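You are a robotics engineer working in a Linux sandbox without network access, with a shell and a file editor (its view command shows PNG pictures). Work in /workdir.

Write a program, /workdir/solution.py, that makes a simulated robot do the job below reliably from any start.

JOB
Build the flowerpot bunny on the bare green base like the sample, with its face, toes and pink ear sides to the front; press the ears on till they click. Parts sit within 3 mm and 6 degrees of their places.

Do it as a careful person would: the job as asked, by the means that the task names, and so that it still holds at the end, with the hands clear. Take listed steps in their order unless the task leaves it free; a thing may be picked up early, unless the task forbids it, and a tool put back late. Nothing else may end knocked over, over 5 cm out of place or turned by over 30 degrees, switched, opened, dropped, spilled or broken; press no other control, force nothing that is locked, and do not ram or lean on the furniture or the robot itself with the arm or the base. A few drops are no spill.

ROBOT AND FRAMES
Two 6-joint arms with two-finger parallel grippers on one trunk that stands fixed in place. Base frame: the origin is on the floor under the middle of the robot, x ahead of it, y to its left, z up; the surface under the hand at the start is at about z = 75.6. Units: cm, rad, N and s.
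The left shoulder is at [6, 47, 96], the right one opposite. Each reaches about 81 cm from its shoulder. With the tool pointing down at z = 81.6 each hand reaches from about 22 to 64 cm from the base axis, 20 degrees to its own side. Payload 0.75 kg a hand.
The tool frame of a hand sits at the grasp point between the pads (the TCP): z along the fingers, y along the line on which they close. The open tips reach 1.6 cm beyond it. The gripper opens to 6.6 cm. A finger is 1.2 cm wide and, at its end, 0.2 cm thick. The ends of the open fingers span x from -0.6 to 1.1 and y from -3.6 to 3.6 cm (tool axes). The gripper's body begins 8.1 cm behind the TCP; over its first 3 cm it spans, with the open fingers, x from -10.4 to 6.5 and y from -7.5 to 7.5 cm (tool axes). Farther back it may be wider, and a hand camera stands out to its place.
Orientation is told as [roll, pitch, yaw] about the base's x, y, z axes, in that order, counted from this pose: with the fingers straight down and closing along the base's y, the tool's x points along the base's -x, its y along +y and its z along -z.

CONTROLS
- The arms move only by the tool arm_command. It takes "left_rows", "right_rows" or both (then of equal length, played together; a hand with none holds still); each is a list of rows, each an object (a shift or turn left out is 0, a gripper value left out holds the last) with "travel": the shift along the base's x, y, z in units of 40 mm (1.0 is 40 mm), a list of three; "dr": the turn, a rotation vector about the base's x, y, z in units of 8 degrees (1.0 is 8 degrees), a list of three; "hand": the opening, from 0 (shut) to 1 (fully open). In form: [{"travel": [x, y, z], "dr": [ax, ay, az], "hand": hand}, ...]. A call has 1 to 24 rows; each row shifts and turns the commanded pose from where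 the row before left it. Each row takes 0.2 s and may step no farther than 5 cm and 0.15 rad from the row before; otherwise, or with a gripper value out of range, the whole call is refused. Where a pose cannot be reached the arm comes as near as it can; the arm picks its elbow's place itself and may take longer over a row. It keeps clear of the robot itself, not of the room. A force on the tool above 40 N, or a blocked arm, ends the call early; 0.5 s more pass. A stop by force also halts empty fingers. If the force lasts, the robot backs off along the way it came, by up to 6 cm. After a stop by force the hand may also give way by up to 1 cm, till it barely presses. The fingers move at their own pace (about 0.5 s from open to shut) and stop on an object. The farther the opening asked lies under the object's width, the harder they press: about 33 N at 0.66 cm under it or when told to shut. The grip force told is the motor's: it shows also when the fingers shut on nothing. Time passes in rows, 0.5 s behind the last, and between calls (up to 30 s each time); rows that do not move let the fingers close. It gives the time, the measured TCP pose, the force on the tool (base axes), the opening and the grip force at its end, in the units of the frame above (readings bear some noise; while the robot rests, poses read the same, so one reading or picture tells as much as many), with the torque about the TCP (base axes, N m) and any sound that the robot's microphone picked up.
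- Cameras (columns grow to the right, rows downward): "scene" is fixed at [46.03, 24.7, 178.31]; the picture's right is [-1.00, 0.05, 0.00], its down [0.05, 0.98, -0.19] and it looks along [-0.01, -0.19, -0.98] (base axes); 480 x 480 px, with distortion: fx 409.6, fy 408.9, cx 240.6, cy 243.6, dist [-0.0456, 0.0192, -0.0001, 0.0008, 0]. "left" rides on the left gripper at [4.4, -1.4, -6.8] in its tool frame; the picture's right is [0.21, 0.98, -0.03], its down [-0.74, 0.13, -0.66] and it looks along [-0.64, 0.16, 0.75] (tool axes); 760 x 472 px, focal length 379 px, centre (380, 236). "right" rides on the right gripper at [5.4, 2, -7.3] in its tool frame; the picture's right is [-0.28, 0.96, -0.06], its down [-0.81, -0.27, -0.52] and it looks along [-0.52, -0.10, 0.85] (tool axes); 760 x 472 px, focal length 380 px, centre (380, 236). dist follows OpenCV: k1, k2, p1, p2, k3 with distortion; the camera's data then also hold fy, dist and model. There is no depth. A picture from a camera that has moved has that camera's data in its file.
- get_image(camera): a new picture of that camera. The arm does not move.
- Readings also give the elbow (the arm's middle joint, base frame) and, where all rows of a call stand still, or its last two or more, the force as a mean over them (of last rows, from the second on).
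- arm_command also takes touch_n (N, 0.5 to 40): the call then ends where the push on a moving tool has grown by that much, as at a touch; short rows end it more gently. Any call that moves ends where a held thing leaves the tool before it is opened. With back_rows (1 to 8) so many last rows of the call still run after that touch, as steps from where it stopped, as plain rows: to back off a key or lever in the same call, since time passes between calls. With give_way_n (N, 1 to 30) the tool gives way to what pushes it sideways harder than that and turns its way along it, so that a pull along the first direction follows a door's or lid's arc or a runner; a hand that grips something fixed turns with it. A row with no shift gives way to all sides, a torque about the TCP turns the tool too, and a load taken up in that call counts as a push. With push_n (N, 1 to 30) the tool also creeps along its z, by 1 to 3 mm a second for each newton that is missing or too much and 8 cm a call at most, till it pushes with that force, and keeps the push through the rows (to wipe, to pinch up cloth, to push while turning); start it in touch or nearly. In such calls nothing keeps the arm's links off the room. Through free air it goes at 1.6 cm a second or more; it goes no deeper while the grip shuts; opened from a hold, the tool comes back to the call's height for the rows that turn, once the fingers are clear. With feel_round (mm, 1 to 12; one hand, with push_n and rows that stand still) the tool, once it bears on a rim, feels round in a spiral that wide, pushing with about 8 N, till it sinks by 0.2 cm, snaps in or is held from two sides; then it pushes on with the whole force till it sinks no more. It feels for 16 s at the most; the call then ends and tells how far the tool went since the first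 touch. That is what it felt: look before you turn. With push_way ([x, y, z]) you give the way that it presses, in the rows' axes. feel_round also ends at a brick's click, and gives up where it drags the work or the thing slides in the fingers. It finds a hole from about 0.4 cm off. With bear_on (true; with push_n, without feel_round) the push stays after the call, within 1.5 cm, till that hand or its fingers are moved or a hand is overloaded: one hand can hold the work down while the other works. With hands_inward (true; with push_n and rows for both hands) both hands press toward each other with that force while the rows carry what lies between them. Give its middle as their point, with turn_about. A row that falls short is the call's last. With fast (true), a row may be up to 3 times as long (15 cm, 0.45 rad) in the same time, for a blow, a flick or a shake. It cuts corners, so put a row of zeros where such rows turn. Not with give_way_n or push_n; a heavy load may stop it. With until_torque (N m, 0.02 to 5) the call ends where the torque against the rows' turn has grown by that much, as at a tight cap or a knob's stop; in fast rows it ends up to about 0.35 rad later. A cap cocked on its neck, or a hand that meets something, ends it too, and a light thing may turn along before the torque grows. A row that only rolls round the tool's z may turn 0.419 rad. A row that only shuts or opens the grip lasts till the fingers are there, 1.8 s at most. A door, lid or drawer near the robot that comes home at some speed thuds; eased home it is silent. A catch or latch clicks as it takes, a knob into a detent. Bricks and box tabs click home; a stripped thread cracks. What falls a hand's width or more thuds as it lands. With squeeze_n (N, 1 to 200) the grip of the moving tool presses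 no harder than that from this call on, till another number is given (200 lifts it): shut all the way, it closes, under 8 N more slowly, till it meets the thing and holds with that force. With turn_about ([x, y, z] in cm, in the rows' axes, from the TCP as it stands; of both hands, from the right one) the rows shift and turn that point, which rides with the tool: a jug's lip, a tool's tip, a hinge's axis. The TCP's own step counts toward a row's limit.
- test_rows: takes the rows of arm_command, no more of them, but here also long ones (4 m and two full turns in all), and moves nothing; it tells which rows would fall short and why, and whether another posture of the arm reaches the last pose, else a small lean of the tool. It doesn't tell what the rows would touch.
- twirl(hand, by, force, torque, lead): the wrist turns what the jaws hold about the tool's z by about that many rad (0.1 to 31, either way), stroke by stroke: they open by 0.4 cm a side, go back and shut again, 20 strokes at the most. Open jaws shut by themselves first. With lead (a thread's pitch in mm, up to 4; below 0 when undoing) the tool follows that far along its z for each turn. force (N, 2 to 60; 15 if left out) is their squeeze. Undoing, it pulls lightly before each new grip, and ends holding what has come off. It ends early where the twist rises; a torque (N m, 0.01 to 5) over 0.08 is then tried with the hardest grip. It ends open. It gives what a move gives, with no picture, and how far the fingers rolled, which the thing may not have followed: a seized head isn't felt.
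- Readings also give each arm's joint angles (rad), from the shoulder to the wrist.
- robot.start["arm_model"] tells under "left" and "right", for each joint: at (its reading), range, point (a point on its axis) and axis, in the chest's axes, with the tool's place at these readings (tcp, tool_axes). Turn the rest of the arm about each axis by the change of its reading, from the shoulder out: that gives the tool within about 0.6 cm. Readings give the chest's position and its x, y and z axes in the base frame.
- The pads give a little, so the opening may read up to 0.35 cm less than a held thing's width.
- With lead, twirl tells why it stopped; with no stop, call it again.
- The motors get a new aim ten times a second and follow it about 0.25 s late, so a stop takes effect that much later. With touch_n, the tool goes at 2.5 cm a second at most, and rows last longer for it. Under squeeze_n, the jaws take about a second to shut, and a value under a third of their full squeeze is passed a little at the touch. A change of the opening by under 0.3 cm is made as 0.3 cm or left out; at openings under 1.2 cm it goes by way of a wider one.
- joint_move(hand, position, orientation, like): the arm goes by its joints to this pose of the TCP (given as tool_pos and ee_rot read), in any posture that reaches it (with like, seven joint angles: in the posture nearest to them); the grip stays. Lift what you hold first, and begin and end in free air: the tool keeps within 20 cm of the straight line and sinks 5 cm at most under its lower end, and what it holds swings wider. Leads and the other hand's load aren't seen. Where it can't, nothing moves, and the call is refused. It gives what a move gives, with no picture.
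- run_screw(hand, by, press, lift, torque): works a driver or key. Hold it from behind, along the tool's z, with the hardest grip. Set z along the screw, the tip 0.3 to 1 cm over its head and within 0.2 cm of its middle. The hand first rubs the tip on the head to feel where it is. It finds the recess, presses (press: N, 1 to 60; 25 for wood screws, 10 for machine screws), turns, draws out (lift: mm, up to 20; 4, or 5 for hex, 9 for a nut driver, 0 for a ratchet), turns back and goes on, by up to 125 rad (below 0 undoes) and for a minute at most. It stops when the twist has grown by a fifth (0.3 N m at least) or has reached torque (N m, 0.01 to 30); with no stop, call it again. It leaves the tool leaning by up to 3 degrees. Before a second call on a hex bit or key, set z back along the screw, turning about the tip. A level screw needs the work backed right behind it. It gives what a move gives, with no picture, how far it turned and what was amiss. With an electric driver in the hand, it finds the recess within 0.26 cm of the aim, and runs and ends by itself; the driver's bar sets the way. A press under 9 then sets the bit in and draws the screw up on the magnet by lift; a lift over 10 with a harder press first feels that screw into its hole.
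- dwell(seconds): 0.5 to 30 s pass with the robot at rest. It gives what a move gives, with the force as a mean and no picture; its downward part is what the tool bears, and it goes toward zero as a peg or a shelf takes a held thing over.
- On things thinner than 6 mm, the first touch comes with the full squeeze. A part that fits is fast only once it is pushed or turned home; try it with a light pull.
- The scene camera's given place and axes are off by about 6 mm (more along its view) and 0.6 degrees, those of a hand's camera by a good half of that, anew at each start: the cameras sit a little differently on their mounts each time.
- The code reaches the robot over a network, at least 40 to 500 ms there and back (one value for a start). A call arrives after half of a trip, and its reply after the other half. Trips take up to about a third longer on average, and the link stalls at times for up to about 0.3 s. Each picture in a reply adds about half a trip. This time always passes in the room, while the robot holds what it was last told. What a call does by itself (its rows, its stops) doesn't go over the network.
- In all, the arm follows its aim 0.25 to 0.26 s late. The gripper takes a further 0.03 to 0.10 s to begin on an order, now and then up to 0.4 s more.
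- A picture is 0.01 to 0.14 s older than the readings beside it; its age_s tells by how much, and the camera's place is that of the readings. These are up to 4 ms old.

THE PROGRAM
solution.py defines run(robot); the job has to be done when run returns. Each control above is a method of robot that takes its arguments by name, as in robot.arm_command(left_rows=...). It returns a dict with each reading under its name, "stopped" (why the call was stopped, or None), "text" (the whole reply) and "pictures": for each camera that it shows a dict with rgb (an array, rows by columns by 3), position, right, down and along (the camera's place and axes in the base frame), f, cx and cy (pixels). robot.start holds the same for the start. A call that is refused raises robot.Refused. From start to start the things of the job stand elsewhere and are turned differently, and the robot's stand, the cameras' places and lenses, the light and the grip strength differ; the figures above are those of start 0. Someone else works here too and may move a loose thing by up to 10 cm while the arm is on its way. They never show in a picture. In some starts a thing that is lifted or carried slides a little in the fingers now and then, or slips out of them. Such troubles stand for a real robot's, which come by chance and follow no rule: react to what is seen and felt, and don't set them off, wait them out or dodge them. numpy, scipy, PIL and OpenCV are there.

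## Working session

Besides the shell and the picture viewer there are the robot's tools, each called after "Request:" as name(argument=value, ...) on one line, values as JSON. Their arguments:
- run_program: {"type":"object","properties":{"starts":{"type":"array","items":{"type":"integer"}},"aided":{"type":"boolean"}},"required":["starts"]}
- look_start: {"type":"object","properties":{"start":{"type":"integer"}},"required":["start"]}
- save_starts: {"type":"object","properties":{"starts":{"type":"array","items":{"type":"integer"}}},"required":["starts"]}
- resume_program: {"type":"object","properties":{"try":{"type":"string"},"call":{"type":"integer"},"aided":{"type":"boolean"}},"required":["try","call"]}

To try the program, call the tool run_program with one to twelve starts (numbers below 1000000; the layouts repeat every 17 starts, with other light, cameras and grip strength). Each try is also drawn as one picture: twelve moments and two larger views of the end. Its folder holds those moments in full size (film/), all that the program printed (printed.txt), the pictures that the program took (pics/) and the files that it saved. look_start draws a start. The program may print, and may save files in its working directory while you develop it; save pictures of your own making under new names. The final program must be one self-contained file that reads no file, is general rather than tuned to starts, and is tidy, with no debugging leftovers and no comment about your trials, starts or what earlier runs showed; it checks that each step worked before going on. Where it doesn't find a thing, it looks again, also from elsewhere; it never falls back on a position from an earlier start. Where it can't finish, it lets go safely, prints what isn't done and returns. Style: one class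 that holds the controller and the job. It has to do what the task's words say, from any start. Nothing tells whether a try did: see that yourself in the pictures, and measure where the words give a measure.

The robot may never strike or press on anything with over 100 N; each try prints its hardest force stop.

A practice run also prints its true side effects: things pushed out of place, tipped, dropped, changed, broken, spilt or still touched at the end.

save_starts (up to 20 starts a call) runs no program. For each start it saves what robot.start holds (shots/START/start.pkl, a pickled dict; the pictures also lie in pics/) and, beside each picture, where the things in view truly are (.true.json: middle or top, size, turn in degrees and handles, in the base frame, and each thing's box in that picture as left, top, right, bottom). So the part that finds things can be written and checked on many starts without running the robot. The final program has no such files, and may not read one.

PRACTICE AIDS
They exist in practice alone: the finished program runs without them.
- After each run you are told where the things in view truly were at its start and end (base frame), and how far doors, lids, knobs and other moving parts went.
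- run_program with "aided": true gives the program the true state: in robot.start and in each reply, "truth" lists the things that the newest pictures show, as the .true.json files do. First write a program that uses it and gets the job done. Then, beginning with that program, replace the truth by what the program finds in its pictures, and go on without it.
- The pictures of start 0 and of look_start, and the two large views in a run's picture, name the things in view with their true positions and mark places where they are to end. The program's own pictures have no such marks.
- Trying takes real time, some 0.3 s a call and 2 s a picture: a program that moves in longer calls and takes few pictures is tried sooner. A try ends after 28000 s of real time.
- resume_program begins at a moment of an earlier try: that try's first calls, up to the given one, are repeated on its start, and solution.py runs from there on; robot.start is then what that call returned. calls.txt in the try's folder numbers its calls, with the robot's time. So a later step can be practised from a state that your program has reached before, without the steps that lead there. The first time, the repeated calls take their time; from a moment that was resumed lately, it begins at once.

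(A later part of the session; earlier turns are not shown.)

View /workdir/v/a.png

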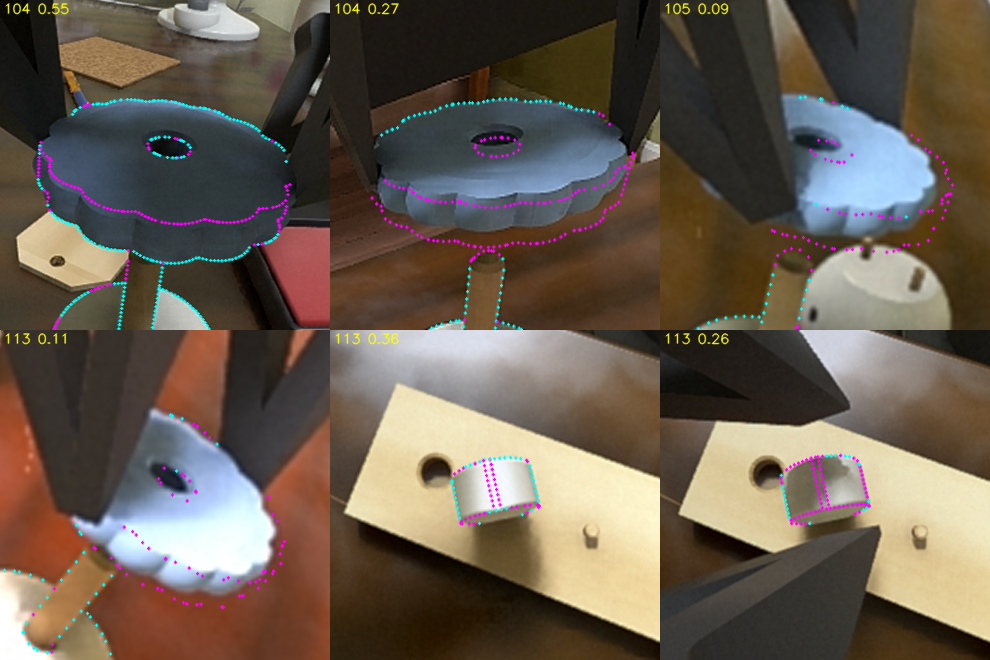

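```bash
cd /workdir && ls src dev runs | head -120 && wc -l src/*.py && cat src/a_geometry.py src/c_calibration.py
```

```text
dev:
all_find.sh
anchored.pkl
cal_102.pkl
cal_103.pkl
cal_104.pkl
cal_105.pkl
cal_107.pkl
cal_108.pkl
cal_109.pkl
cal_110.pkl
cal_111.pkl
cal_112.pkl
cal_113.pkl
cal_114.pkl
cal_13.pkl
cal_4.pkl
e1.py
e2.py
env.py
flex.py
kba.py
kba6.pkl
kfit.py
lib0.py
lib1.py
meas.py
mk.py
old16.py
optsurvey.py
replay.py
scales.pkl
see.py
sf1.py
sf_finger.py
sfm.py
sfm4.pkl
sfm6.pkl
shapefit.py
src_016
sub.py
supports.py
sysid.py
t1.py
t2.py
t_cal.py
t_find.py
t_plan.py
tail.py
u.py
wrap.py
x1.py
x2.py
yaws.py

runs:
002_start8
003_start0
004_start0
006_start16
007_start1
007_start7
008_start1
008_start7
009_start3
010_start3
011_start16
012_start16
013_start16
014_start13
014_start4
015_start102
015_start103
015_start104
015_start105
015_start107
015_start108
015_start109
015_start110
015_start111
015_start112
015_start113
015_start114
016_start104
016_start105
016_start110
017_start104
017_start105
017_start110
017_start113
018_start104
018_start105
018_start110
019_start113
020_start104
020_start105
020_start110
020_start113

src:
a_geometry.py
c_calibration.py
d_models.py
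e_vision.py
f_grips.py
m_motion.py
n_seeing.py
o_survey.py
p_planning.py
r_job.py
  140 src/a_geometry.py
  133 src/c_calibration.py
   95 src/d_models.py
  227 src/e_vision.py
   51 src/f_grips.py
  111 src/m_motion.py
  103 src/n_seeing.py
  196 src/o_survey.py
  152 src/p_planning.py
  244 src/r_job.py
 1452 total
"""Builds the flowerpot bunny on its green base with two soft arms and their hand cameras.

Lengths are in cm and angles in rad. A pose is a 4 x 4 matrix; most helpers also take stacks of them.
"""
import itertools
from types import SimpleNamespace as Record

import cv2
import numpy as np
from scipy import ndimage, sparse
from scipy.sparse.csgraph import connected_components
from scipy.spatial import ConvexHull
from scipy.spatial.transform import Rotation

# ---------------------------------------------------------------- poses

X, Y, Z = np.eye(3)


def norm(v):
    return np.linalg.norm(v, axis=-1)


def unit(v):
    return v / np.maximum(norm(v), 1e-9)[..., None]


def shift(p):
    p = np.asarray(p, float)
    pose = np.tile(np.eye(4), p.shape[:-1] + (1, 1))
    pose[..., :3, 3] = p
    return pose


def turn(v):
    v = np.asarray(v, float)
    pose = shift(0 * v)
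    pose[..., :3, :3] = Rotation.from_rotvec(v.reshape(-1, 3)).as_matrix().reshape(v.shape + (3,))
    return pose


def about(axis, angle):
    return turn(np.multiply.outer(angle, axis))


def turn_of(pose):
    return Rotation.from_matrix(pose[..., :3, :3]).as_rotvec()


def inverse(pose):
    back = shift(0 * pose[..., :3, 3])
    back[..., :3, :3] = pose[..., :3, :3].swapaxes(-1, -2)
    return back @ shift(-pose[..., :3, 3])


def carry(pose, points):
    """Points given in a pose's frame, in the frame that the pose is given in."""
    origin = pose[..., :3, 3] if np.ndim(points) == 1 else pose[..., None, :3, 3]
    return np.asarray(points) @ pose[..., :3, :3].swapaxes(-1, -2) + origin


def nudge(pose, step):
    """The pose shifted by step[:3] and turned about its own origin by step[3:]."""
    step = np.asarray(step, float)
    moved = turn(step[..., 3:]) @ pose
    moved[..., :3, 3] = pose[..., :3, 3] + step[..., :3]
    return moved


def step_between(a, b):
    return np.concatenate([b[..., :3, 3] - a[..., :3, 3], turn_of(b @ inverse(a))], -1)


def frame(axes, origin):
    pose = shift(origin)
    pose[:3, :3] = Rotation.from_matrix(np.transpose(axes)).as_matrix()
    return pose


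def grid(*ranges):
    return np.stack(np.meshgrid(*ranges, indexing="ij"), -1).reshape(-1, len(ranges))


# ---------------------------------------------------------------- the arms

SIDES = {"left": 1, "right": -1}
UPPER_ARM, FOREARM, HAND = np.array([5.955, 0, 30]), 30.0, 19.974
JOINTS = [0, 1, 3, 4, 5, 6]
FINGERS_DOWN = about(Y, np.pi)
SHOULDER = np.array([6.0, 47.0, 96.0])
STIFFNESS = np.array([100, 200, 225, 55, 70, 11]) * 100
SAG = np.array([0, 0.421, 0.34, 1.45, 1.22, 0]) * 1e-3
STICTION, LOADED_STICTION = np.array([[4.2, 0, 7.6, 2.1, 1.7, 5.4], [0, 0.26, 0, 0, 0, 0]]) * 1e-3


def links(arm, q):
    """Poses of the elbow and of the tool at the joint angles q."""
    q = np.moveaxis(q, -1, 0)
    elbow = arm.root @ about(Z, -arm.side * q[0]) @ about(Y, q[1]) @ shift(UPPER_ARM) @ about(Y, q[2])
    wrist = elbow @ shift(FOREARM * Z) @ about(Z, -arm.side * q[3]) @ about(Y, q[4]) @ about(Z, -arm.side * q[5])
    return elbow, wrist @ shift(HAND * Z)


def tool_at(arm, q):
    return links(arm, q)[1]


def jacobian(arm, q):
    return step_between(tool_at(arm, q), tool_at(arm, q + 1e-5 * np.eye(6))).T / 1e-5


def joints_for(arm, tool):
    """Joint angles, elbow up, for a tool pose; out of reach the arm comes out stretched."""
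    tool = inverse(arm.root) @ tool
    wrist = carry(tool, -HAND * Z)
    upper, crook = norm(UPPER_ARM), np.arctan2(UPPER_ARM[0], UPPER_ARM[2])
    bend = np.arccos(np.clip((norm(wrist) ** 2 - upper ** 2 - FOREARM ** 2) / (2 * upper * FOREARM), -1, 1))
    swing = np.arctan2(wrist[..., 1], wrist[..., 0])
    lean = (np.arctan2(norm(wrist[..., :2]), wrist[..., 2]) - crook
            - np.arctan2(FOREARM * np.sin(bend), upper + FOREARM * np.cos(bend)))
    rest = about(Y, -lean - bend - crook) @ about(Z, -swing) @ tool
    return np.stack([-arm.side * swing, lean, bend + crook, -arm.side * np.arctan2(rest[..., 1, 2], rest[..., 0, 2]),
                     np.arccos(np.clip(rest[..., 2, 2], -1, 1)),
                     -arm.side * np.arctan2(rest[..., 2, 1], -rest[..., 2, 0])], -1)


def joint_steps(arm, start, goal, stride):
    """Even steps through joint space, each moving the tool by a stride at most."""
    tools = tool_at(arm, np.linspace(start, goal, 9))
    steps = 8 * step_between(tools[:-1], tools[1:])
    count = int(max(norm(steps[:, :3]).max() / stride, norm(steps[:, 3:]).max() / 0.14))
    return np.linspace(start, goal, count + 2)[1:]


def lead(arm, q, heading):
    """How far each joint's command has to run ahead of it, against the arm's weight and the joint's friction."""
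    elbow, tool = links(arm, q + 1e-5 * np.eye(7, 6))
    height = 0.35 * elbow[:, 2, 3] + 0.6 * carry(tool, -HAND * Z)[:, 2] + 0.3 * tool[:, 2, 3]
    load = (height[:6] - height[6]) / 1e-5
    return SAG * load + (STICTION + LOADED_STICTION * abs(load)) * heading

# ---------------------------------------------------------------- calibration
# An arm's errors are its joints' offsets, its camera's slip on the bracket and the skew of its root.

ERROR_SPREAD = np.array([0.02] * 3 + [0.07] * 3 + [0.02] * 3 + [0.005] * 3 + [0.1] * 3 + [0.006, 0.006, 1e-4])
ERRORS = len(ERROR_SPREAD)


def camera_pose(picture):
    return frame([picture["right"], picture["down"], picture["along"]], picture["position"])


def camera_at(arm, reading, error):
    """The true camera pose at some joint readings, given the arm's errors."""
    skewed = Record(side=arm.side, root=nudge(arm.plain.root, error[..., 12:]))
    return tool_at(skewed, reading + error[..., :6]) @ nudge(arm.bracket, error[..., 6:12])


def amend(arms, changes):
    for arm, change in zip(arms, np.split(changes, 2)):
        arm.error = arm.error + change
        arm.root = nudge(arm.plain.root, arm.error[12:])


def project(view, points):
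    local = carry(inverse(view.camera), points)
    return view.focal * local[..., :2] / np.maximum(local[..., 2:], 1e-3) + view.centre


def pixel_slopes(view, points):
    """How the pixels of points move as the points move: a 2 x 3 matrix for each."""
    local = carry(inverse(view.camera), points)
    depth = np.maximum(local[:, 2, None, None], 0.5)
    axes = view.camera[:3, :3].T
    return view.focal / depth * (axes[:2] - local[:, :2, None] / depth * axes[2])


def on_level(view, pixels, height):
    """Where the rays through pixels meet a level plane."""
    rays = np.c_[(pixels - view.centre) / view.focal, np.ones(len(pixels))] @ view.camera[:3, :3].T
    return view.camera[:3, 3] + rays * (height - view.camera[2, 3]) / rays[:, 2:]


def table_features(view, height):
    """Pixels and descriptors of features, taken from the picture as it would look from straight above."""
    fine = 14
    chart = np.array([[1 / fine, 0, 20], [0, -1 / fine, 60], [0, 0, height], [0, 0, 1]])
    lens = np.array([[view.focal, 0, view.centre[0]], [0, view.focal, view.centre[1]], [0, 0, 1]])
    warp = lens @ inverse(view.camera)[:3] @ chart
    size = (70 * fine, 120 * fine)
    grey = cv2.GaussianBlur(cv2.cvtColor(view.rgb, cv2.COLOR_RGB2GRAY), (0, 0), 0.7)
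    flat = cv2.warpPerspective(grey, warp, size, flags=cv2.WARP_INVERSE_MAP | cv2.INTER_LINEAR,
                               borderMode=cv2.BORDER_REPLICATE)
    usable = cv2.erode(view.free, np.ones((15, 15)), borderValue=0)
    usable = cv2.warpPerspective(usable, warp, size, flags=cv2.WARP_INVERSE_MAP)
    spots, looks = cv2.SIFT_create(4000, contrastThreshold=0.01).detectAndCompute(flat, usable)
    if not spots:
        return np.zeros((0, 2)), np.zeros((0, 128))
    pixels = np.array([(*spot.pt, 1) for spot in spots]) @ warp.T
    keep = (pixels[:, 2] > 0) & np.array([spot.size < 14 for spot in spots])
    return pixels[keep, :2] / pixels[keep, 2:], unit(np.sqrt(looks[keep]))


def feature_tracks(views, height):
    """Pixels of the features that three or more views share: views x features x 2, NaN where unseen."""
    pixels, looks = zip(*[table_features(view, height) for view in views])
    places = [on_level(view, spots, height) for view, spots in zip(views, pixels)]
    first = np.cumsum([0, *map(len, pixels)])
    pairs = []
    for a, b in itertools.combinations([i for i, spots in enumerate(pixels) if len(spots) > 20], 2):
        unlike = 1 - looks[a] @ looks[b].T
        best, (least, second) = unlike.argmin(1), np.partition(unlike, 1)[:, :2].T
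        here = np.flatnonzero((least < 0.65 * second) & (norm(places[a] - places[b][best]) < 12))
        here = here[unlike[:, best[here]].argmin(0) == here]
        if len(here) >= 14:
            rays = [(pixels[i][k] - views[i].centre) / views[i].focal for i, k in ((a, here), (b, best[here]))]
            agree = cv2.findEssentialMat(*rays, np.eye(3), cv2.RANSAC, 0.999, 1 / views[a].focal)[1]
            if agree is not None and np.count_nonzero(agree) >= 12:
                pairs += [(first[a] + k, first[b] + best[k]) for k in here[agree.ravel() > 0]]
    graph = sparse.coo_matrix((np.ones(len(pairs)), np.reshape(pairs, (-1, 2)).T), shape=(first[-1],) * 2)
    count, track = connected_components(graph, directed=False)
    tracks = np.full((len(views), count, 2), np.nan)
    tracks[np.repeat(range(len(views)), np.diff(first)), track] = np.vstack(pixels)
    sightings = np.isfinite(tracks[..., 0]).sum(0)
    return tracks[:, (sightings >= 3) & (sightings > 0.8 * np.bincount(track))]


def calibrate(arms, views, height):
    """Bundle adjustment of both arms' errors.

    Returns the table's height, some points that surely lie on it and a square root of the errors' covariance.
    """
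    tracks = feature_tracks(views, height)
    seen = np.isfinite(tracks[..., 0])
    points = np.nanmedian([on_level(view, pixels, height) for view, pixels in zip(views, tracks)], 0)
    spread = np.r_[ERROR_SPREAD, ERROR_SPREAD, np.full(6 * len(views), 5e-4)]
    errors = np.zeros(len(spread))
    for lap in range(24):
        misses, by_point, by_camera = [], [], []
        by_error = np.zeros((len(views), 6, len(errors)))
        for i, view in enumerate(views):
            mine = np.eye(ERRORS, len(errors), ERRORS * (view.arm is arms[1]))
            mine[:6] += np.eye(6, len(errors), 2 * ERRORS + 6 * i)
            view.camera = camera_at(view.arm, view.reading, view.arm.error + mine @ errors)
            varied = camera_at(view.arm, view.reading, view.arm.error + mine @ errors + 1e-5 * np.eye(ERRORS))
            by_error[i] = step_between(view.camera, varied).T / 1e-5 @ mine
            slopes = pixel_slopes(view, points)
            misses.append(np.nan_to_num(tracks[i] - project(view, points)))
            by_point.append(slopes)
            by_camera.append(np.dstack([-slopes, np.cross(slopes, (points - view.camera[:3, 3])[:, None])]))
        trust = seen / np.hypot(1, norm(misses) / max(0.5, 30 * 0.7 ** lap))
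        weight = trust[..., None, None] / 0.3
        misses, by_point, by_camera = weight * np.expand_dims(misses, 3), weight * by_point, weight * by_camera
        level = 1.0 if lap < 4 else 0.0
        give = np.linalg.inv((by_point.swapaxes(2, 3) @ by_point).sum(0) + np.diag([0.01, 0.01, 0.01 + level]))
        pull = (by_point.swapaxes(2, 3) @ misses).sum(0) + level * ((height - points) * Z)[..., None]
        coupling = np.dstack(by_point.swapaxes(2, 3) @ by_camera) @ np.vstack(by_error)
        stiffness = (by_error.swapaxes(1, 2) @ (by_camera.swapaxes(2, 3) @ by_camera).sum(1) @ by_error).sum(0)
        stiffness += np.diag(spread ** -2) - np.vstack(coupling).T @ np.vstack(give @ coupling)
        force = (by_error.swapaxes(1, 2) @ (by_camera.swapaxes(2, 3) @ misses).sum(1)).sum(0)
        force -= (errors / spread ** 2)[:, None] + np.vstack(coupling).T @ np.vstack(give @ pull)
        change = np.linalg.solve(stiffness, force)
        errors += change[:, 0]
        points += np.clip(give @ (pull - coupling @ change), -10, 10)[..., 0]
    amend(arms, errors[:2 * ERRORS])
    points = points[((trust > 0.7).sum(0) >= 3) & (abs(points[:, 2] - height) < 3)]
    company = abs(points[:, 2:] - points[:, 2]) < 0.15
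    if company.sum(1).max(initial=0) < 20:
        raise Setback("the pictures of the table do not match up")
    top = points[company[company.sum(1).argmax()]]
    print('cal', tracks.shape[1], errors[12:18].round(3), errors[30:36].round(3), errors[36:].std().round(5))  # DEV
    return (top[:, 2].mean(), np.delete(top[:, :2], ConvexHull(top[:, :2]).vertices, 0),
            np.linalg.cholesky(np.linalg.inv(stiffness)[:2 * ERRORS, :2 * ERRORS]))
```

```bash
cd /workdir && for f in src/*.py; do echo $f; done; cat src/b_*.py src/d_models.py
```

```text
src/a_geometry.py
src/c_calibration.py
src/d_models.py
src/e_vision.py
src/f_grips.py
src/m_motion.py
src/n_seeing.py
src/o_survey.py
src/p_planning.py
src/r_job.py

# ---------------------------------------------------------------- shapes of the things
# A thing is a set of convex pieces. Its origin lies under its middle and its front faces -y.

WHITE, GREEN, BLUE, ORANGE = (235, 228, 215), (140, 185, 100), (155, 185, 225), (230, 130, 50)
WOOD, PINE, PINK, DARK, HOLE = (200, 155, 95), (230, 200, 135), (220, 140, 160), (35, 30, 28), (45, 28, 24)
FOLIAGE = (90, 140, 60)  # takes up room but has no fixed outline


def circle(corners):
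    return about(Z, np.arange(corners) * 2 * np.pi / corners)[:, :2, 0]


SQUARE, ROUND = grid([-1, 1], [-1, 1]), circle(40)


def loft(rings, at=(0, 0, 0), section=ROUND):
    """Corner points of a stack of rings, each given as (height, radius) or (height, x radius, y radius)."""
    return np.vstack([np.c_[section * ring[1:], np.full(len(section), ring[0])] for ring in rings]) + at


def bead(radii, pose):
    return carry(pose, loft([(np.cos(a), np.sin(a)) for a in np.linspace(0.15, np.pi - 0.15, 8)])[::2] * radii)


def spot(radius, at):
    return loft([(-1 / 200, radius), (1 / 200, radius)], at)


def plate(outline, front, back):
    """Corner points of an upright plate whose outline is given as (height, half width)."""
    return np.array([(side * half, y, z) for z, half in outline for side in (-1, 1) for y in (front, back)])


def mirrored(colour, points):
    return [(colour, points), (colour, points * [-1, 1, 1])]


def oval(power):
    return np.sign(ROUND) * abs(ROUND) ** power


def on_face(radii, swing, rise, depth):
    return bead(radii, shift(1.9 * Z) @ about(Z, swing) @ about(X, -rise) @ shift(-depth * Y))


PIECES = {
    "base": [(GREEN, loft([(0, 5.49), (1.45 - 1 / 20, 5.49), (1.45, 5.49 - 1 / 20)])),
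             (WOOD, loft([(1.45, 0.371), (9.07, 0.371), (9.234, 0.23)], (0, 1.145, 0))),
             *mirrored(WOOD, loft([(1.45, 0.255, 0.745), (2.00, 0.255, 0.745), (2.17, 0.21, 0.69)],
                                  (1.523, -3.425, 0), SQUARE)),
             ((35, 50, 25), spot(0.40, (4.20, -0.74, 1.45)))],
    "paw": [(WHITE, loft([(0, 1.11, 1.62), (1.03, 1.11, 1.62), (1.28, 1.03, 1.50), (1.406, 0.89, 1.33)],
                         section=oval(0.85))),
            (PINK, spot(0.492, (0, 0.294, 1.406))), (PINK, spot(0.195, (0, -0.852, 1.406))),
            *mirrored(PINK, spot(0.195, (0.479, -0.611, 1.406)))],
    "pot": [(WHITE, loft([(0, 2.76), (1.08, 2.76)])), (WHITE, loft([(1.08, 2.60), (4.951, 1.90)])),
            (HOLE, spot(0.42, (0, 0, 4.951)))],
    "ruff": [(BLUE, loft([(0.08, 2.43), (0.78, 2.43)], section=circle(84))), (HOLE, spot(0.42, (0, 0, 0.78)))],
    "head": [(WHITE, loft([(z, np.sqrt(2.478 ** 2 - (z - 1.897) ** 2)) for z in np.linspace(0, 3.80, 16)])),
             *mirrored(WOOD, loft([(3.80, 0.185), (4.46, 0.185), (4.565, 0.11)], (1.00, 0, 0))),
             *mirrored(DARK, on_face((0.21, 0.05, 0.24), 0.379, 0.245, 2.485)),
             *mirrored(PINK, on_face((0.36, 0.05, 0.264), 0.659, -0.115, 2.485)),
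             (PINK, on_face((0.34, 0.194, 0.19), 0, -0.033, 2.48))],
    "ear": [(WHITE, plate([(0, 0.50), (1, 0.675), (2, 0.80), (3, 0.865), (4, 0.785), (4.55, 0.664), (5.19, 0.42),
                           (5.56, 0.06)], -0.459, 0.459)),
            (PINK, plate([(1.06, 0.30), (2, 0.43), (3, 0.50), (4, 0.426), (4.60, 0.25), (4.83, 0.09)],
                         -0.459 - 1 / 50, -0.459))],
    "carrot": [(ORANGE, loft([(0, 0.255), (0.20, 0.36), (2, 0.36)])),
               (ORANGE, loft([(0.55, 1 / 4), (2.46, 0.645), (3.58, 0.755), (4.34, 0.735), (4.63, 0.455)])),
               (FOLIAGE, loft([(4.63, 0.25), (5.7, 0.7), (6.09, 0.55)], section=circle(8)))],
    "holder": [(PINE, loft([(0, 6.20, 1.91), (1.53, 6.20, 1.91)], section=SQUARE))],
    "plinth": [(WOOD, loft([(0, 5.70), (2.05, 5.70)], section=SQUARE))],
}
FLOOR, DOWEL = 1.46, np.array([0, 1.145, 0])
SEATS = [("paw", (1.523, -3.425, FLOOR)), ("paw", (-1.523, -3.425, FLOOR)), ("carrot", (4.2, -0.74, 0.42)),
         ("pot", DOWEL + FLOOR * Z), ("ruff", DOWEL + 6.41 * Z), ("head", DOWEL + 7.28 * Z),
         ("ear", DOWEL + (1, 0, 11.1)), ("ear", DOWEL + (-1, 0, 11.1))]
PIECES["sample"] = PIECES["plinth"] + [(colour, points + at + 2.15 * Z) for kind, at in [("base", 0), *SEATS]
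                                       for colour, points in PIECES[kind][:2]]
FINGER = np.array([(-0.18, 0.01, 1.66), (0.81, 0.01, 1.66), (-0.18, 0.2, 1.66), (0.81, 0.2, 1.66),
                   (-2.557, 0.657, -5), (1.857, 0.657, -5), (-2.67, 2.55, -5), (2.14, 3.142, -5)])
PIECES["jaws"] = [(DARK, (FINGER + 3.3 * Y) * [1, side, 1]) for side in (1, -1)]

# The ways in which a thing can lie, as turns from upright; the usual way comes first.
RESTS = {"base": [0 * X], "sample": [0 * X], "holder": [0 * X], "ruff": [0 * X], "carrot": [1.48 * X],
         "paw": [0 * X, np.pi * Y, np.pi / 2 * Y, -np.pi / 2 * Y], "pot": [0 * X, np.pi * X, 1.79 * X],
         "ear": [0 * X, np.pi / 2 * X, -np.pi / 2 * X, np.pi / 2 * Y, -np.pi / 2 * Y],
         "head": [0 * X, *[angle * np.r_[way, 0] for angle in (1.2, 1.8, 2.4) for way in circle(8)]]}
# How many turns about its own axis leave a thing's outline much the same.
LOOKALIKES = {"base": 24, "sample": 12, "holder": 1, "ruff": 3, "carrot": 1, "paw": 2, "pot": 1, "ear": 2, "head": 16}

# The turns, in degrees, under which a thing that lies in its usual way is looked for.
YAWS = {"base": [0], "sample": range(0, 360, 30), "holder": range(0, 180, 10), "ruff": [0], "pot": [0], "head": [0],
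        "carrot": range(0, 360, 15), "paw": range(0, 180, 45), "ear": range(0, 180, 30)}cat: 'src/b_*.py': No such file or directory
```

```bash
cd /workdir && cat src/e_vision.py src/f_grips.py src/m_motion.py
```

```text
def tint(rgb):
    """A colour as redness, yellowness and a weak term for its lightness."""
    red, green, blue = np.moveaxis(np.asarray(rgb, np.float32), -1, 0)
    top = np.maximum(np.maximum(red, green), blue) + 40
    return np.stack([(red - green) / top, ((red + green) / 2 - blue) / top, 0.22 * np.log(top / 255)], -1)


def looks_of(colours):
    """The tints of paints in plain light, in glare and in shade."""
    colours = np.array(colours)
    return tint(np.stack([colours, np.minimum(1.4 * colours + 40, 255), colours * [0.6, 0.55, 0.45]], -2))


def unlikeness(tints, looks):
    return np.min([norm(tints - looks[..., k, :]) + odd for k, odd in enumerate((0, 0.05, 0.1))], 0)


def white_balance(views):
    """Gains that make a camera's bright, pale pixels grey."""
    colours = np.vstack([view.rgb[::4, ::4].reshape(-1, 3) for view in views] + [(200, 200, 200)]).astype(np.float32)
    pale = colours[(colours.max(1) < 245) & (colours.min(1) > np.maximum(150, 0.7 * colours.max(1)))]
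    return np.median(pale.mean(1, keepdims=True) / pale, 0)


def shape_of(pieces):
    """The edges of convex pieces with the faces beside them, and the planes that bound each piece."""
    edges, hulls, first = [], [], 0
    for index, (colour, points) in enumerate(pieces):
        hull = ConvexHull(points)
        face, corner = np.nonzero(hull.neighbors > np.arange(len(hull.neighbors))[:, None])
        normals = hull.equations[np.c_[face, hull.neighbors[face, corner]], :3]
        ends = hull.simplices[face[:, None], (corner[:, None] + [1, 2]) % 3] + first
        bend = (normals[:, 0] * normals[:, 1]).sum(1)
        sharp = (bend < 0.8) & (hull.volume > 4)
        edges.append([a[(bend < 0.99999) & (colour != FOLIAGE)] for a in (ends, normals, sharp, np.full(len(face), index))])
        planes = hull.equations[np.unique(np.round(hull.equations[:, :3] * 5), axis=0, return_index=True)[1]]
        hulls.append(Record(planes=planes, points=points))
        first += len(points)
    ends, normals, sharp, piece = map(np.concatenate, zip(*edges))
    return Record(points=np.vstack([points for _, points in pieces]), ends=ends, normals=normals, sharp=sharp,
                  piece=piece, hulls=hulls, looks=looks_of([colour for colour, _ in pieces]),
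                  middles=np.array([points.mean(0) for _, points in pieces]),
                  radii=np.array([norm(points - points.mean(0)).max() for _, points in pieces]))


SHAPES = {kind: shape_of(pieces) for kind, pieces in PIECES.items()}
SHAPES["ruff"].points[:168, :2] *= np.tile([1, 0.994, 0.974, 0.94, 0.974, 0.994], 28)[:, None]  # its scallops
JAWS = [shape_of([(DARK, points * [1, side, 1]) for points in (FINGER, grid([-3.3, 2.5], [0.8, 3], [-7, -4.8]))])
        for side in (1, -1)]
PALM = shape_of([(DARK, grid([-3.3, 2.6], [-7.5, 7.5], [-10, -6.5])), (DARK, grid([-3.5, 2], [-3, 3], [-23, -10])),
                 (DARK, grid([-11.7, -3.5], [-2.3, 2.3], [-13.5, -9.2]))])
SLEEVE = shape_of([(DARK, grid([-3, 3], [-3, 3], [-3, FOREARM]))])


# ---------------------------------------------------------------- fitting shapes to pictures

def arm_blockers(arm, q, width):
    """What of an arm can stand in a camera's way, as (shape, pose, margin)."""
    elbow, tool = links(arm, q)
    jaws = [(jaw, tool @ shift(side * width / 2 * Y), 0.12) for jaw, side in zip(JAWS, (1, -1))]
    return jaws + [(PALM, tool, 0.0), (SLEEVE, elbow, 0.0)]


def free_pixels(view):
    free = np.ones(view.rgb.shape[:2], np.uint8)
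    for shape, pose, _ in view.blockers:
        for hull in shape.hulls:
            points = carry(pose, hull.points)
            points = points[carry(inverse(view.camera), points)[:, 2] > 0.5]
            if len(points) > 2:
                cv2.fillConvexPoly(free, cv2.convexHull(project(view, points).astype(np.int32)), 0)
    return cv2.erode(free, np.ones((9, 9)))


def hidden(eye, points, blockers, owners=None):
    """Which points the blockers hide from the eye; owners names the first blocker's piece that each lies on."""
    lost = np.zeros(len(points), bool)
    for rank, (shape, pose, margin) in enumerate(blockers):
        back = np.linalg.inv(pose)
        start, stops = carry(back, eye), carry(back, points)
        towards = shape.middles - start
        grazed = norm(towards) ** 2 - (unit(stops - start) @ towards.T) ** 2 < (shape.radii + margin) ** 2
        if rank == 0 and owners is not None:
            grazed[range(len(points)), owners] = False
        for index in np.flatnonzero(grazed.any(0)):
            near, planes = grazed[:, index] & ~lost, shape.hulls[index].planes
            slope = (stops[near] - start) @ planes[:, :3].T + 1e-12
            crossing = (margin - planes[:, :3] @ start - planes[:, 3]) / slope
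            lost[near] = np.where(slope < 0, crossing, 0).max(1) < np.where(slope > 0, crossing, 1).min(1)
    return lost


def outline(view, shape, pose, blockers, spacing=3.0):
    """Visible points on a shape's edges, with their pixels and the outward direction in the picture."""
    eye = view.camera[:3, 3]
    sight = carry(np.linalg.inv(pose), eye) - shape.points[shape.ends[:, 0]]
    facing = np.einsum("efk,ek->ef", shape.normals, sight) > 0
    rim = facing[:, 0] != facing[:, 1]
    edge = np.flatnonzero(rim | (facing[:, 0] & shape.sharp))
    corners = carry(pose, shape.points)[shape.ends[edge]]
    along = project(view, corners[:, 1]) - project(view, corners[:, 0])
    reach = np.r_[0, np.cumsum(np.minimum(norm(along), 600))]
    which, part = np.divmod(np.interp(np.arange(0.5, reach[-1], spacing), reach, range(len(reach))), 1)
    which = which.astype(int)
    points = corners[which, 0] + part[:, None] * (corners[which, 1] - corners[which, 0])
    pixels = project(view, points)
    keep = (abs(pixels - view.centre) < view.centre - 4).all(1) & ((points - eye) @ view.camera[:3, 2] > 1)
    keep[keep] = ~hidden(eye, points[keep], [(shape, pose, -0.03), *blockers], shape.piece[edge[which[keep]]])
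    edge, points, across = edge[which[keep]], points[keep], unit(along[which[keep], ::-1] * [1, -1])
    slope = np.einsum("ni,nik->nk", across, pixel_slopes(view, points))
    middles = carry(pose, shape.middles)[shape.piece[edge]]
    outward = np.sign(((points - middles) * slope).sum(1))[:, None]
    return Record(points=points, pixels=pixels[keep], across=across * outward, slope=slope * outward,
                  edge=edge, part=part[keep],  # DEV
                  rim=rim[edge], piece=shape.piece[edge], looks=shape.looks[shape.piece[edge]])


def edges_near(view, line, reach):
    """The likeliest edges across each outline point: their distances in pixels, their worth and their polarity."""
    steps = np.arange(-reach - 4, reach + 4.1, 0.5)
    spots = (line.pixels[:, None] + steps[:, None] * line.across[:, None]).astype(np.float32)
    aside = (1.2 * line.across[:, None, ::-1] * [1, -1]).astype(np.float32)
    strips = [cv2.remap(view.rgb, spots + k * aside, None, cv2.INTER_LINEAR, borderMode=cv2.BORDER_REPLICATE)
              * view.arm.balance for k in (-1, 0, 1)]
    colours = sum(strips) / 3
    jump = norm(ndimage.gaussian_filter1d(colours, 1.3, axis=1, order=1)) * 2
    drift = norm(ndimage.gaussian_filter1d(strips[2] - strips[0], 1.3, axis=1)) / 2.4
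    tints = tint(colours)
    unlike = unlikeness(tints, line.looks[:, None])
    inner, outer = unlike[:, :-8], unlike[:, 8:]
    before, peak, after = jump[:, 3:-5], jump[:, 4:-4], jump[:, 5:-3]
    faint = 1.5 + 0.025 * colours[:, 4:-4].max(2)
    worth = ((peak > before) & (peak >= after)) * peak ** 2 / (peak ** 2 + faint ** 2 + 4 * drift[:, 4:-4] ** 2)
    worth *= np.where(line.rim[:, None], np.exp(-2 * inner ** 2) * (0.55 + 0.45 * np.tanh((outer - inner) / 0.1)),
                      0.5 * np.exp(-8 * np.maximum(inner, outer) ** 2))
    offset = steps[4:-4] + 0.25 * (after - before) / np.maximum(2 * peak - before - after, 1e-3)
    polarity = np.tanh((tints[:, :-8, 2] - tints[:, 8:, 2]) / 0.2)
    best = np.argsort(-worth, 1)[:, :2 + int(reach) // 5]
    return [np.take_along_axis(a, best, 1) for a in (np.clip(offset, -99, 99), worth, polarity)]


def settle(design, offsets, worth, prior, steps, widths):
    """Moves trial steps onto the edges by soft assignment; returns the best step and each edge's share in it."""
    for width in widths:
        width = np.reshape(width, (-1, 1, 1))
        match = worth * np.exp(-0.5 * ((offsets - (steps @ design.T)[..., None]) / width) ** 2)
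        share = match / (match.sum(2, keepdims=True) + 0.15) / np.maximum(width, 1) ** 2
        stiffness = (design.T * share.sum(2)[:, None]) @ design + np.eye(len(prior))
        steps = np.linalg.solve(stiffness, ((share * offsets).sum(2) @ design - prior)[..., None])[..., 0]
    best = np.argmax(np.log(match.sum(2) + 0.15).sum(1) - 2 * ((steps + prior) ** 2).sum(1))
    return steps[best], match[best], stiffness[best]


def leeway(pose, pivot, spreads):
    """Steps in a thing's own axes for shifts along and turns about the axes of a pivot pose."""
    local = inverse(pose) @ pivot
    axes = local[:3, :3]
    return np.block([[axes, np.cross(local[:3, 3], axes.T).T], [0 * axes, axes]]) * spreads


def support(lines, thing=None, view=None):
    """The share of the outlines, of one thing or view or of all, that the pictures bear out."""
    met = [a.met[a.rim] for a in lines if (thing is None or a.thing is thing) and view in (None, a.view)]
    return sum(map(np.sum, met)) / (sum(map(len, met)) + 8)


def refuted(lines, thing, least):
    """Whether enough of a thing's outline is in sight to tell that the pictures do not bear it out."""
    return sum(a.rim.sum() for a in lines if a.thing is thing) > 40 and support(lines, thing) < least


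def evidence(lines):
    return sum((line.met[line.rim] - 0.15).sum() for line in lines)


# ---------------------------------------------------------------- finding things

CELL, TILE = 0.4, 10.0
PALETTE = looks_of([WHITE, GREEN, BLUE, ORANGE, PINE])
COMPASS = circle(12)


def rim_map(view, paint):
    """For each outward direction, how well each pixel of the halved picture passes for the rim of a paint."""
    if paint not in view.rims:
        colours = cv2.pyrDown(view.rgb) * view.arm.balance
        unlike = unlikeness(tint(colours), PALETTE[paint])
        down, right = np.gradient(colours, axis=(0, 1))
        xx, xy, yy = [np.einsum("ijk,ijk->ij", a, b) for a, b in ((right, right), (right, down), (down, down))]
        faint = (3 + 0.05 * colours.max(2)) ** 2
        layers = []
        for x, y in COMPASS.tolist():
            jump = x * x * xx + 2 * x * y * xy + y * y * yy
            inner, outer = [np.roll(unlike, (round(k * y), round(k * x)), (0, 1)) for k in (1.6, -1.6)]
            worth = jump / (faint + 4 * (xx + yy) - 3 * jump) * np.exp(-2 * inner ** 2)
            layers.append(worth * (0.55 + 0.45 * np.tanh((outer - inner) / 0.1)))
        view.rims[paint] = (255 * np.where(view.free[::2, ::2], layers, 0.15)).astype(np.uint8)
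    return view.rims[paint]


def rim_match(view, shape, pose, offsets):
    """How well a shape's outline lies on edges of its paint, for each of many shifts of the pose."""
    spacing = view.focal * shape.radii.max() / norm(pose[:3, 3] - view.camera[:3, 3]) / 5
    line = outline(view, shape, pose, [], spacing)
    unlike = norm(line.looks[:, :1] - PALETTE[:, 0])
    paints = np.where(line.rim & (unlike.min(1) < 0.01), unlike.argmin(1), -1)
    lens = np.array([[view.focal, 0, view.centre[0] + 1], [0, view.focal, view.centre[1] + 1], [0, 0, 2]])
    lens = lens @ view.camera[:3, :3].T
    total = np.full(len(offsets), 0.15 * 4)
    for paint in set(paints) - {-1}:
        layers, mine = rim_map(view, paint), paints == paint
        rays = np.float32(lens @ (line.points[mine] - view.camera[:3, 3]).T)[..., None] + np.float32(lens @ offsets.T)[:, None]
        column, row = (rays[:2] / np.maximum(rays[2], 1)).astype(np.int32)
        ways = (line.across[mine] @ COMPASS.T).argmax(1)[:, None]
        total += layers.take(np.ravel_multi_index((ways, row, column), layers.shape, "clip")).sum(0) / 255
    return total / (np.count_nonzero(paints >= 0) + 4)


def depth_outside(shape, points):
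    return np.min([(points @ hull.planes[:, :3].T + hull.planes[:, 3]).max(-1) for hull in shape.hulls], 0)


def resting(kind, rest, scale):
    """The pose of a thing that lies over the origin, on the plane z = 0."""
    points = carry(turn(rest), SHAPES[kind].points * scale)
    return shift(-np.r_[(points.min(0) + points.max(0))[:2] / 2, points[:, 2].min()]) @ turn(rest)


# ---------------------------------------------------------------- grips and the room that a hand needs
# A ball is (x, y, z, radius, the gap that it likes to keep).

def finger_balls():
    depth, across = grid([0.1, 0.45, 0.85, 1.35, 2, 2.8, 3.8, 5, 6.4, 7.6], [0, 0.5, 1]).T
    radius = 0.1 + 0.16 * depth
    x = (1 - across) * (-0.1 - 0.25 * depth) + across * (0.73 + 0.07 * depth)
    return np.c_[x, 0.1 + 0.26 * depth, 1.66 - depth, radius, 0.1 + 0.17 * depth]


FINGER_BALLS = finger_balls()
PALM_BALLS = np.vstack([grid([-1.8, 1.1], np.linspace(-6, 6, 7), [-8.4], [2.0], [1.5]),
                        grid([-0.7], [0], [-12, -15, -18, -21], [3.7], [1.5]),
                        grid([-5.5, -8, -10.2], [-0.8, 0.8], [-11.3], [2.5], [1.5]),
                        grid([3.5, 5.5], [0], [-10], [1.6], [1.5])])
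PINCH = np.array([0.31, 0, 1.16])
# Where each kind may be pinched: (y, z, turn of the closing line from y in degrees, width, drawback).
PINCHES = {"paw": [(0, 0.9, 90, 2.22, 0), (0, 0.9, 0, 3.24, 0.3)], "ear": [(0, 3.2, 0, 0.92, 0), (0, 3.2, 90, 1.73, 1.5)],
           "carrot": [(0.1, 3.5, 90, 1.5, 0), (0.2, 0.8, 90, 0.72, 1.5)],
           **{kind: [(0, z, way, width, 0) for way in range(0, 180, 15)]
              for kind, z, width in (("pot", 3.0, 4.6), ("ruff", 0.82, 4.8), ("head", 1.9, 4.95))}}
ROUND_KINDS = ("pot", "ruff", "carrot")


def hand_balls(arm, width):
    camera = np.r_[carry(nudge(arm.bracket, arm.error[6:12]), -0.9 * Z), 1.6, 1.5]
    finger = FINGER_BALLS + [0, width / 2, 0, 0, 0]
    return np.vstack([finger, finger * [1, -1, 1, 1, 1], PALM_BALLS, camera])


def grips_for(kind, scale):
    """Tool poses in the frame of a thing, with the width and the drawback of each."""
    leans = about(Y, np.radians(np.arange(0, 360, 10)))
    poses = [shift([0, y * scale, z * scale]) @ about(Z, np.radians(way + flip)) @ leans @ shift(-PINCH)
             for y, z, way, _, _ in PINCHES[kind] for flip in (0, 180)]
    *_, widths, drawbacks = np.repeat(PINCHES[kind], 2 * len(leans), 0).T
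    return np.vstack(poses), widths * scale, drawbacks


def strain(q):
    """How badly a posture suits fine work: nearly stretched or folded, the wrist straight or at its stops."""
    ease = np.maximum(0, np.maximum([-1.2, -0.6, 1.1, -2.2, 0.65, -2.5] - q, q - [1.15, 0.9, 2.0, 2.2, 1.7, 2.5]))
    return np.where((ease < [0.25, 0.25, 0.5, 0.5, 0.35, 0.35]).all(-1), 6 * (ease ** 2).sum(-1), np.inf)


def crowding(gaps, wishes):
    """The cost of the tightest of some gaps, given the gap that each ball likes to keep."""
    tightness = np.maximum(0, (wishes - gaps) / (wishes + 0.1)).max(-1)
    return np.where(tightness < 1, 2 * tightness ** 2, 100 * tightness)

TABLE_GUESS = 75.6
AREA = (22, -58), (74, 52)
OPEN = 6.6
TRUNK_FRONT = 14
REGRIP = 1.5
# How far above its seat a part passes the top of its peg, and how far above it the two begin to fit closely.
ENTRIES = {"paw": (0.72, 0.72), "carrot": (1.04, 1.04), "pot": (7.77, 3.2), "ruff": (2.76, 2.76), "head": (1.95, 1.95),
           "ear": (0.75, 0.75)}
CLOUD = 0.5 * np.vstack([np.eye(3), -np.eye(3)])
HAND_SPINE = np.array([(0, 0, -2), (0, 5, -8), (0, -5, -8), (3, 0, -8), (-8, 0, -11), (0, 0, -14), (0, 0, -20)])
SIZE_SPREAD = 0.04
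VIEW_NOISE = np.array([0.03, 0.03, 0.03, 1e-3, 1e-3, 1e-3, 0.25])
REST = np.array([0.2, -0.1, 1.6, 0.0, 1.3, 0.0])
SURVEY = np.array([
    [0.3, 0.1, 1.4, -0.3, 1.5, -1.1], [0.3, 0.3, 1.2, -0.3, 1.8, -0.4], [0.5, 0.3, 1.3, -0.1, 1.1, -2.5],
    [1.0, 0.5, 1.1, -0.9, 1.6, -2.3], [0.9, 0.5, 1.0, 0.0, 0.9, -1.9], [1.2, 0.2, 1.5, -0.7, 0.9, -1.9],
    [0.8, 0.3, 1.3, 0.7, 1.3, 0.7], [0.8, 0.4, 1.1, 0.4, 1.6, 1.0], [0.8, 0.3, 1.3, 0.6, 0.9, 1.6],
    [0.8, 0.0, 1.6, 0.2, 1.3, 2.0], [0.2, -0.2, 1.9, 0.7, 1.0, 2.2], [0.4, 0.1, 1.4, 0.2, 1.9, 0.6]])


class Setback(Exception):
    """A step did not come out as planned."""


class BunnyBuilder:
    def __init__(self, robot):
        self.robot = robot
        self.reply = robot.start
        self.random = np.random.default_rng(0)
        self.things, self.scale, self.table = [], 1.0, TABLE_GUESS
        self.arms = []
        for name, side in SIDES.items():
            model, picture = robot.start["arm_model"][name], robot.start["pictures"][name]
            tool = frame(model["tool_axes"], np.add(model["tcp"], robot.start["chest position"]))
            plain = Record(side=side, root=shift(SHOULDER * [1, side, 1]))
            self.arms.append(Record(
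                **vars(plain), plain=plain, name=name, bracket=inverse(tool) @ camera_pose(picture),
                error=np.zeros(ERRORS), heading=np.zeros(6), aim=None, landings=0, load=None,
                balance=np.ones(3, np.float32)))
        self.take_in(robot.start)

    # ------------------------------------------------------------ driving the arms

    def take_in(self, reply):
        """Notes a reply; the finer tool position sharpens the coarse joint readings."""
        self.reply = reply
        for arm in self.arms:
            q = np.array(reply[arm.name + "_joint angles"])[JOINTS]
            miss = reply[arm.name + "_tool_pos"] - tool_at(arm.plain, q)[:3, 3]
            arm.q = q + np.linalg.pinv(jacobian(arm, q)[:3]) @ miss + arm.error[:6]
            arm.tool = tool_at(arm, arm.q)
            arm.width = reply[arm.name + "_grip_width"]

    def follow(self, arm, path, brace=0, **options):
        """Drives through a list of true joint angles, leading each joint by its sag, its stiction and a brace."""
        if not arm.landings:
            arm.aim = shift(0.4 * Z) @ tool_at(arm.plain, arm.q - arm.error[:6])
            arm.landings = 1
        rows = []
        for before, q in zip([arm.q, *path], path):
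            arm.heading = np.where(abs(q - before) > 7e-4, np.sign(q - before), arm.heading)
            aim = tool_at(arm.plain, q - arm.error[:6] + lead(arm, q, arm.heading) + brace)
            step = step_between(arm.aim, aim)
            count = int(max(norm(step[:3]) / 4.9, norm(step[3:]) / 0.148)) + 1
            rows += [{"travel": (step[:3] / count / 4).tolist(), "dr": np.degrees(step[3:] / count / 8).tolist()}] * count
            arm.aim = aim
        for first in range(0, len(rows), 24):
            self.take_in(self.robot.arm_command(**{arm.name + "_rows": rows[first:first + 24]}, **options))
            trouble = self.reply["stopped"] or next((v for k, v in self.reply.items() if "out of reach" in k), None)
            if trouble:
                arm.landings = 0
                raise Setback(f"the {arm.name} arm was held up: {trouble}")

    def land(self, arm):
        """Corrects the belief about the commanded pose, which a stop resets, from where the arm rests in free air."""
        implied = tool_at(arm.plain, arm.q - arm.error[:6] + lead(arm, arm.q, arm.heading))
        arm.aim = nudge(arm.aim, step_between(arm.aim, implied) / min(arm.landings, 5))
        arm.landings += 1

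    def glide(self, arm, goal, stride=1.5, **options):
        """Moves the tool straight to a pose."""
        step = step_between(arm.tool, goal)
        count = int(max(norm(step[:3]) / stride, norm(step[3:]) / 0.08)) + 1
        path = joints_for(arm, nudge(arm.tool, np.outer(np.arange(1, count + 1) / count, step)))
        if path[:, 2].min() < 0.3 or abs(np.diff([arm.q, *path], axis=0)).max() > 1:
            raise Setback(f"the {arm.name} arm cannot reach straight on")
        self.follow(arm, [*path, path[-1]][:2 * count - 1], **options)

    def creep(self, arm, goal, tolerance=0.12, point=PINCH):
        """Glides to a pose in free air, a few times if need be, learning the joints' sag, till a tool point is there."""
        for attempt in range(4):
            self.glide(arm, goal)
            miss = norm((carry(arm.tool, point) - carry(goal, point)) * [1, 1, 0.5])
            if miss > 0.4 and attempt:
                raise Setback(f"something is in the {arm.name} hand's way")
            self.land(arm)
            if miss < tolerance * (1 + attempt / 4):
                break
        print('  creep', attempt + 1, miss.round(2))  # DEV

    def wiggle(self, arm, goal, height, radius):
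        """Lowers the tool from a height onto a pose in a widening spiral, so that a part finds its peg or hole."""
        share = np.linspace(0, 1, 21)
        offsets = carry(about(Z, 5 * np.pi * share + self.random.uniform(0, 2 * np.pi)), radius * X)
        offsets *= np.r_[0.3 + 0.7 * share[:-1], 0][:, None]
        self.follow(arm, list(joints_for(arm, shift(offsets + np.outer(height * (1 - share ** 0.6), Z)) @ goal)))

    def set_fingers(self, arm, width, **options):
        rows = [{"hand": float(np.clip(width / OPEN, 0, 1))}, {}]
        self.take_in(self.robot.arm_command(**{arm.name + "_rows": rows}, **options))
```

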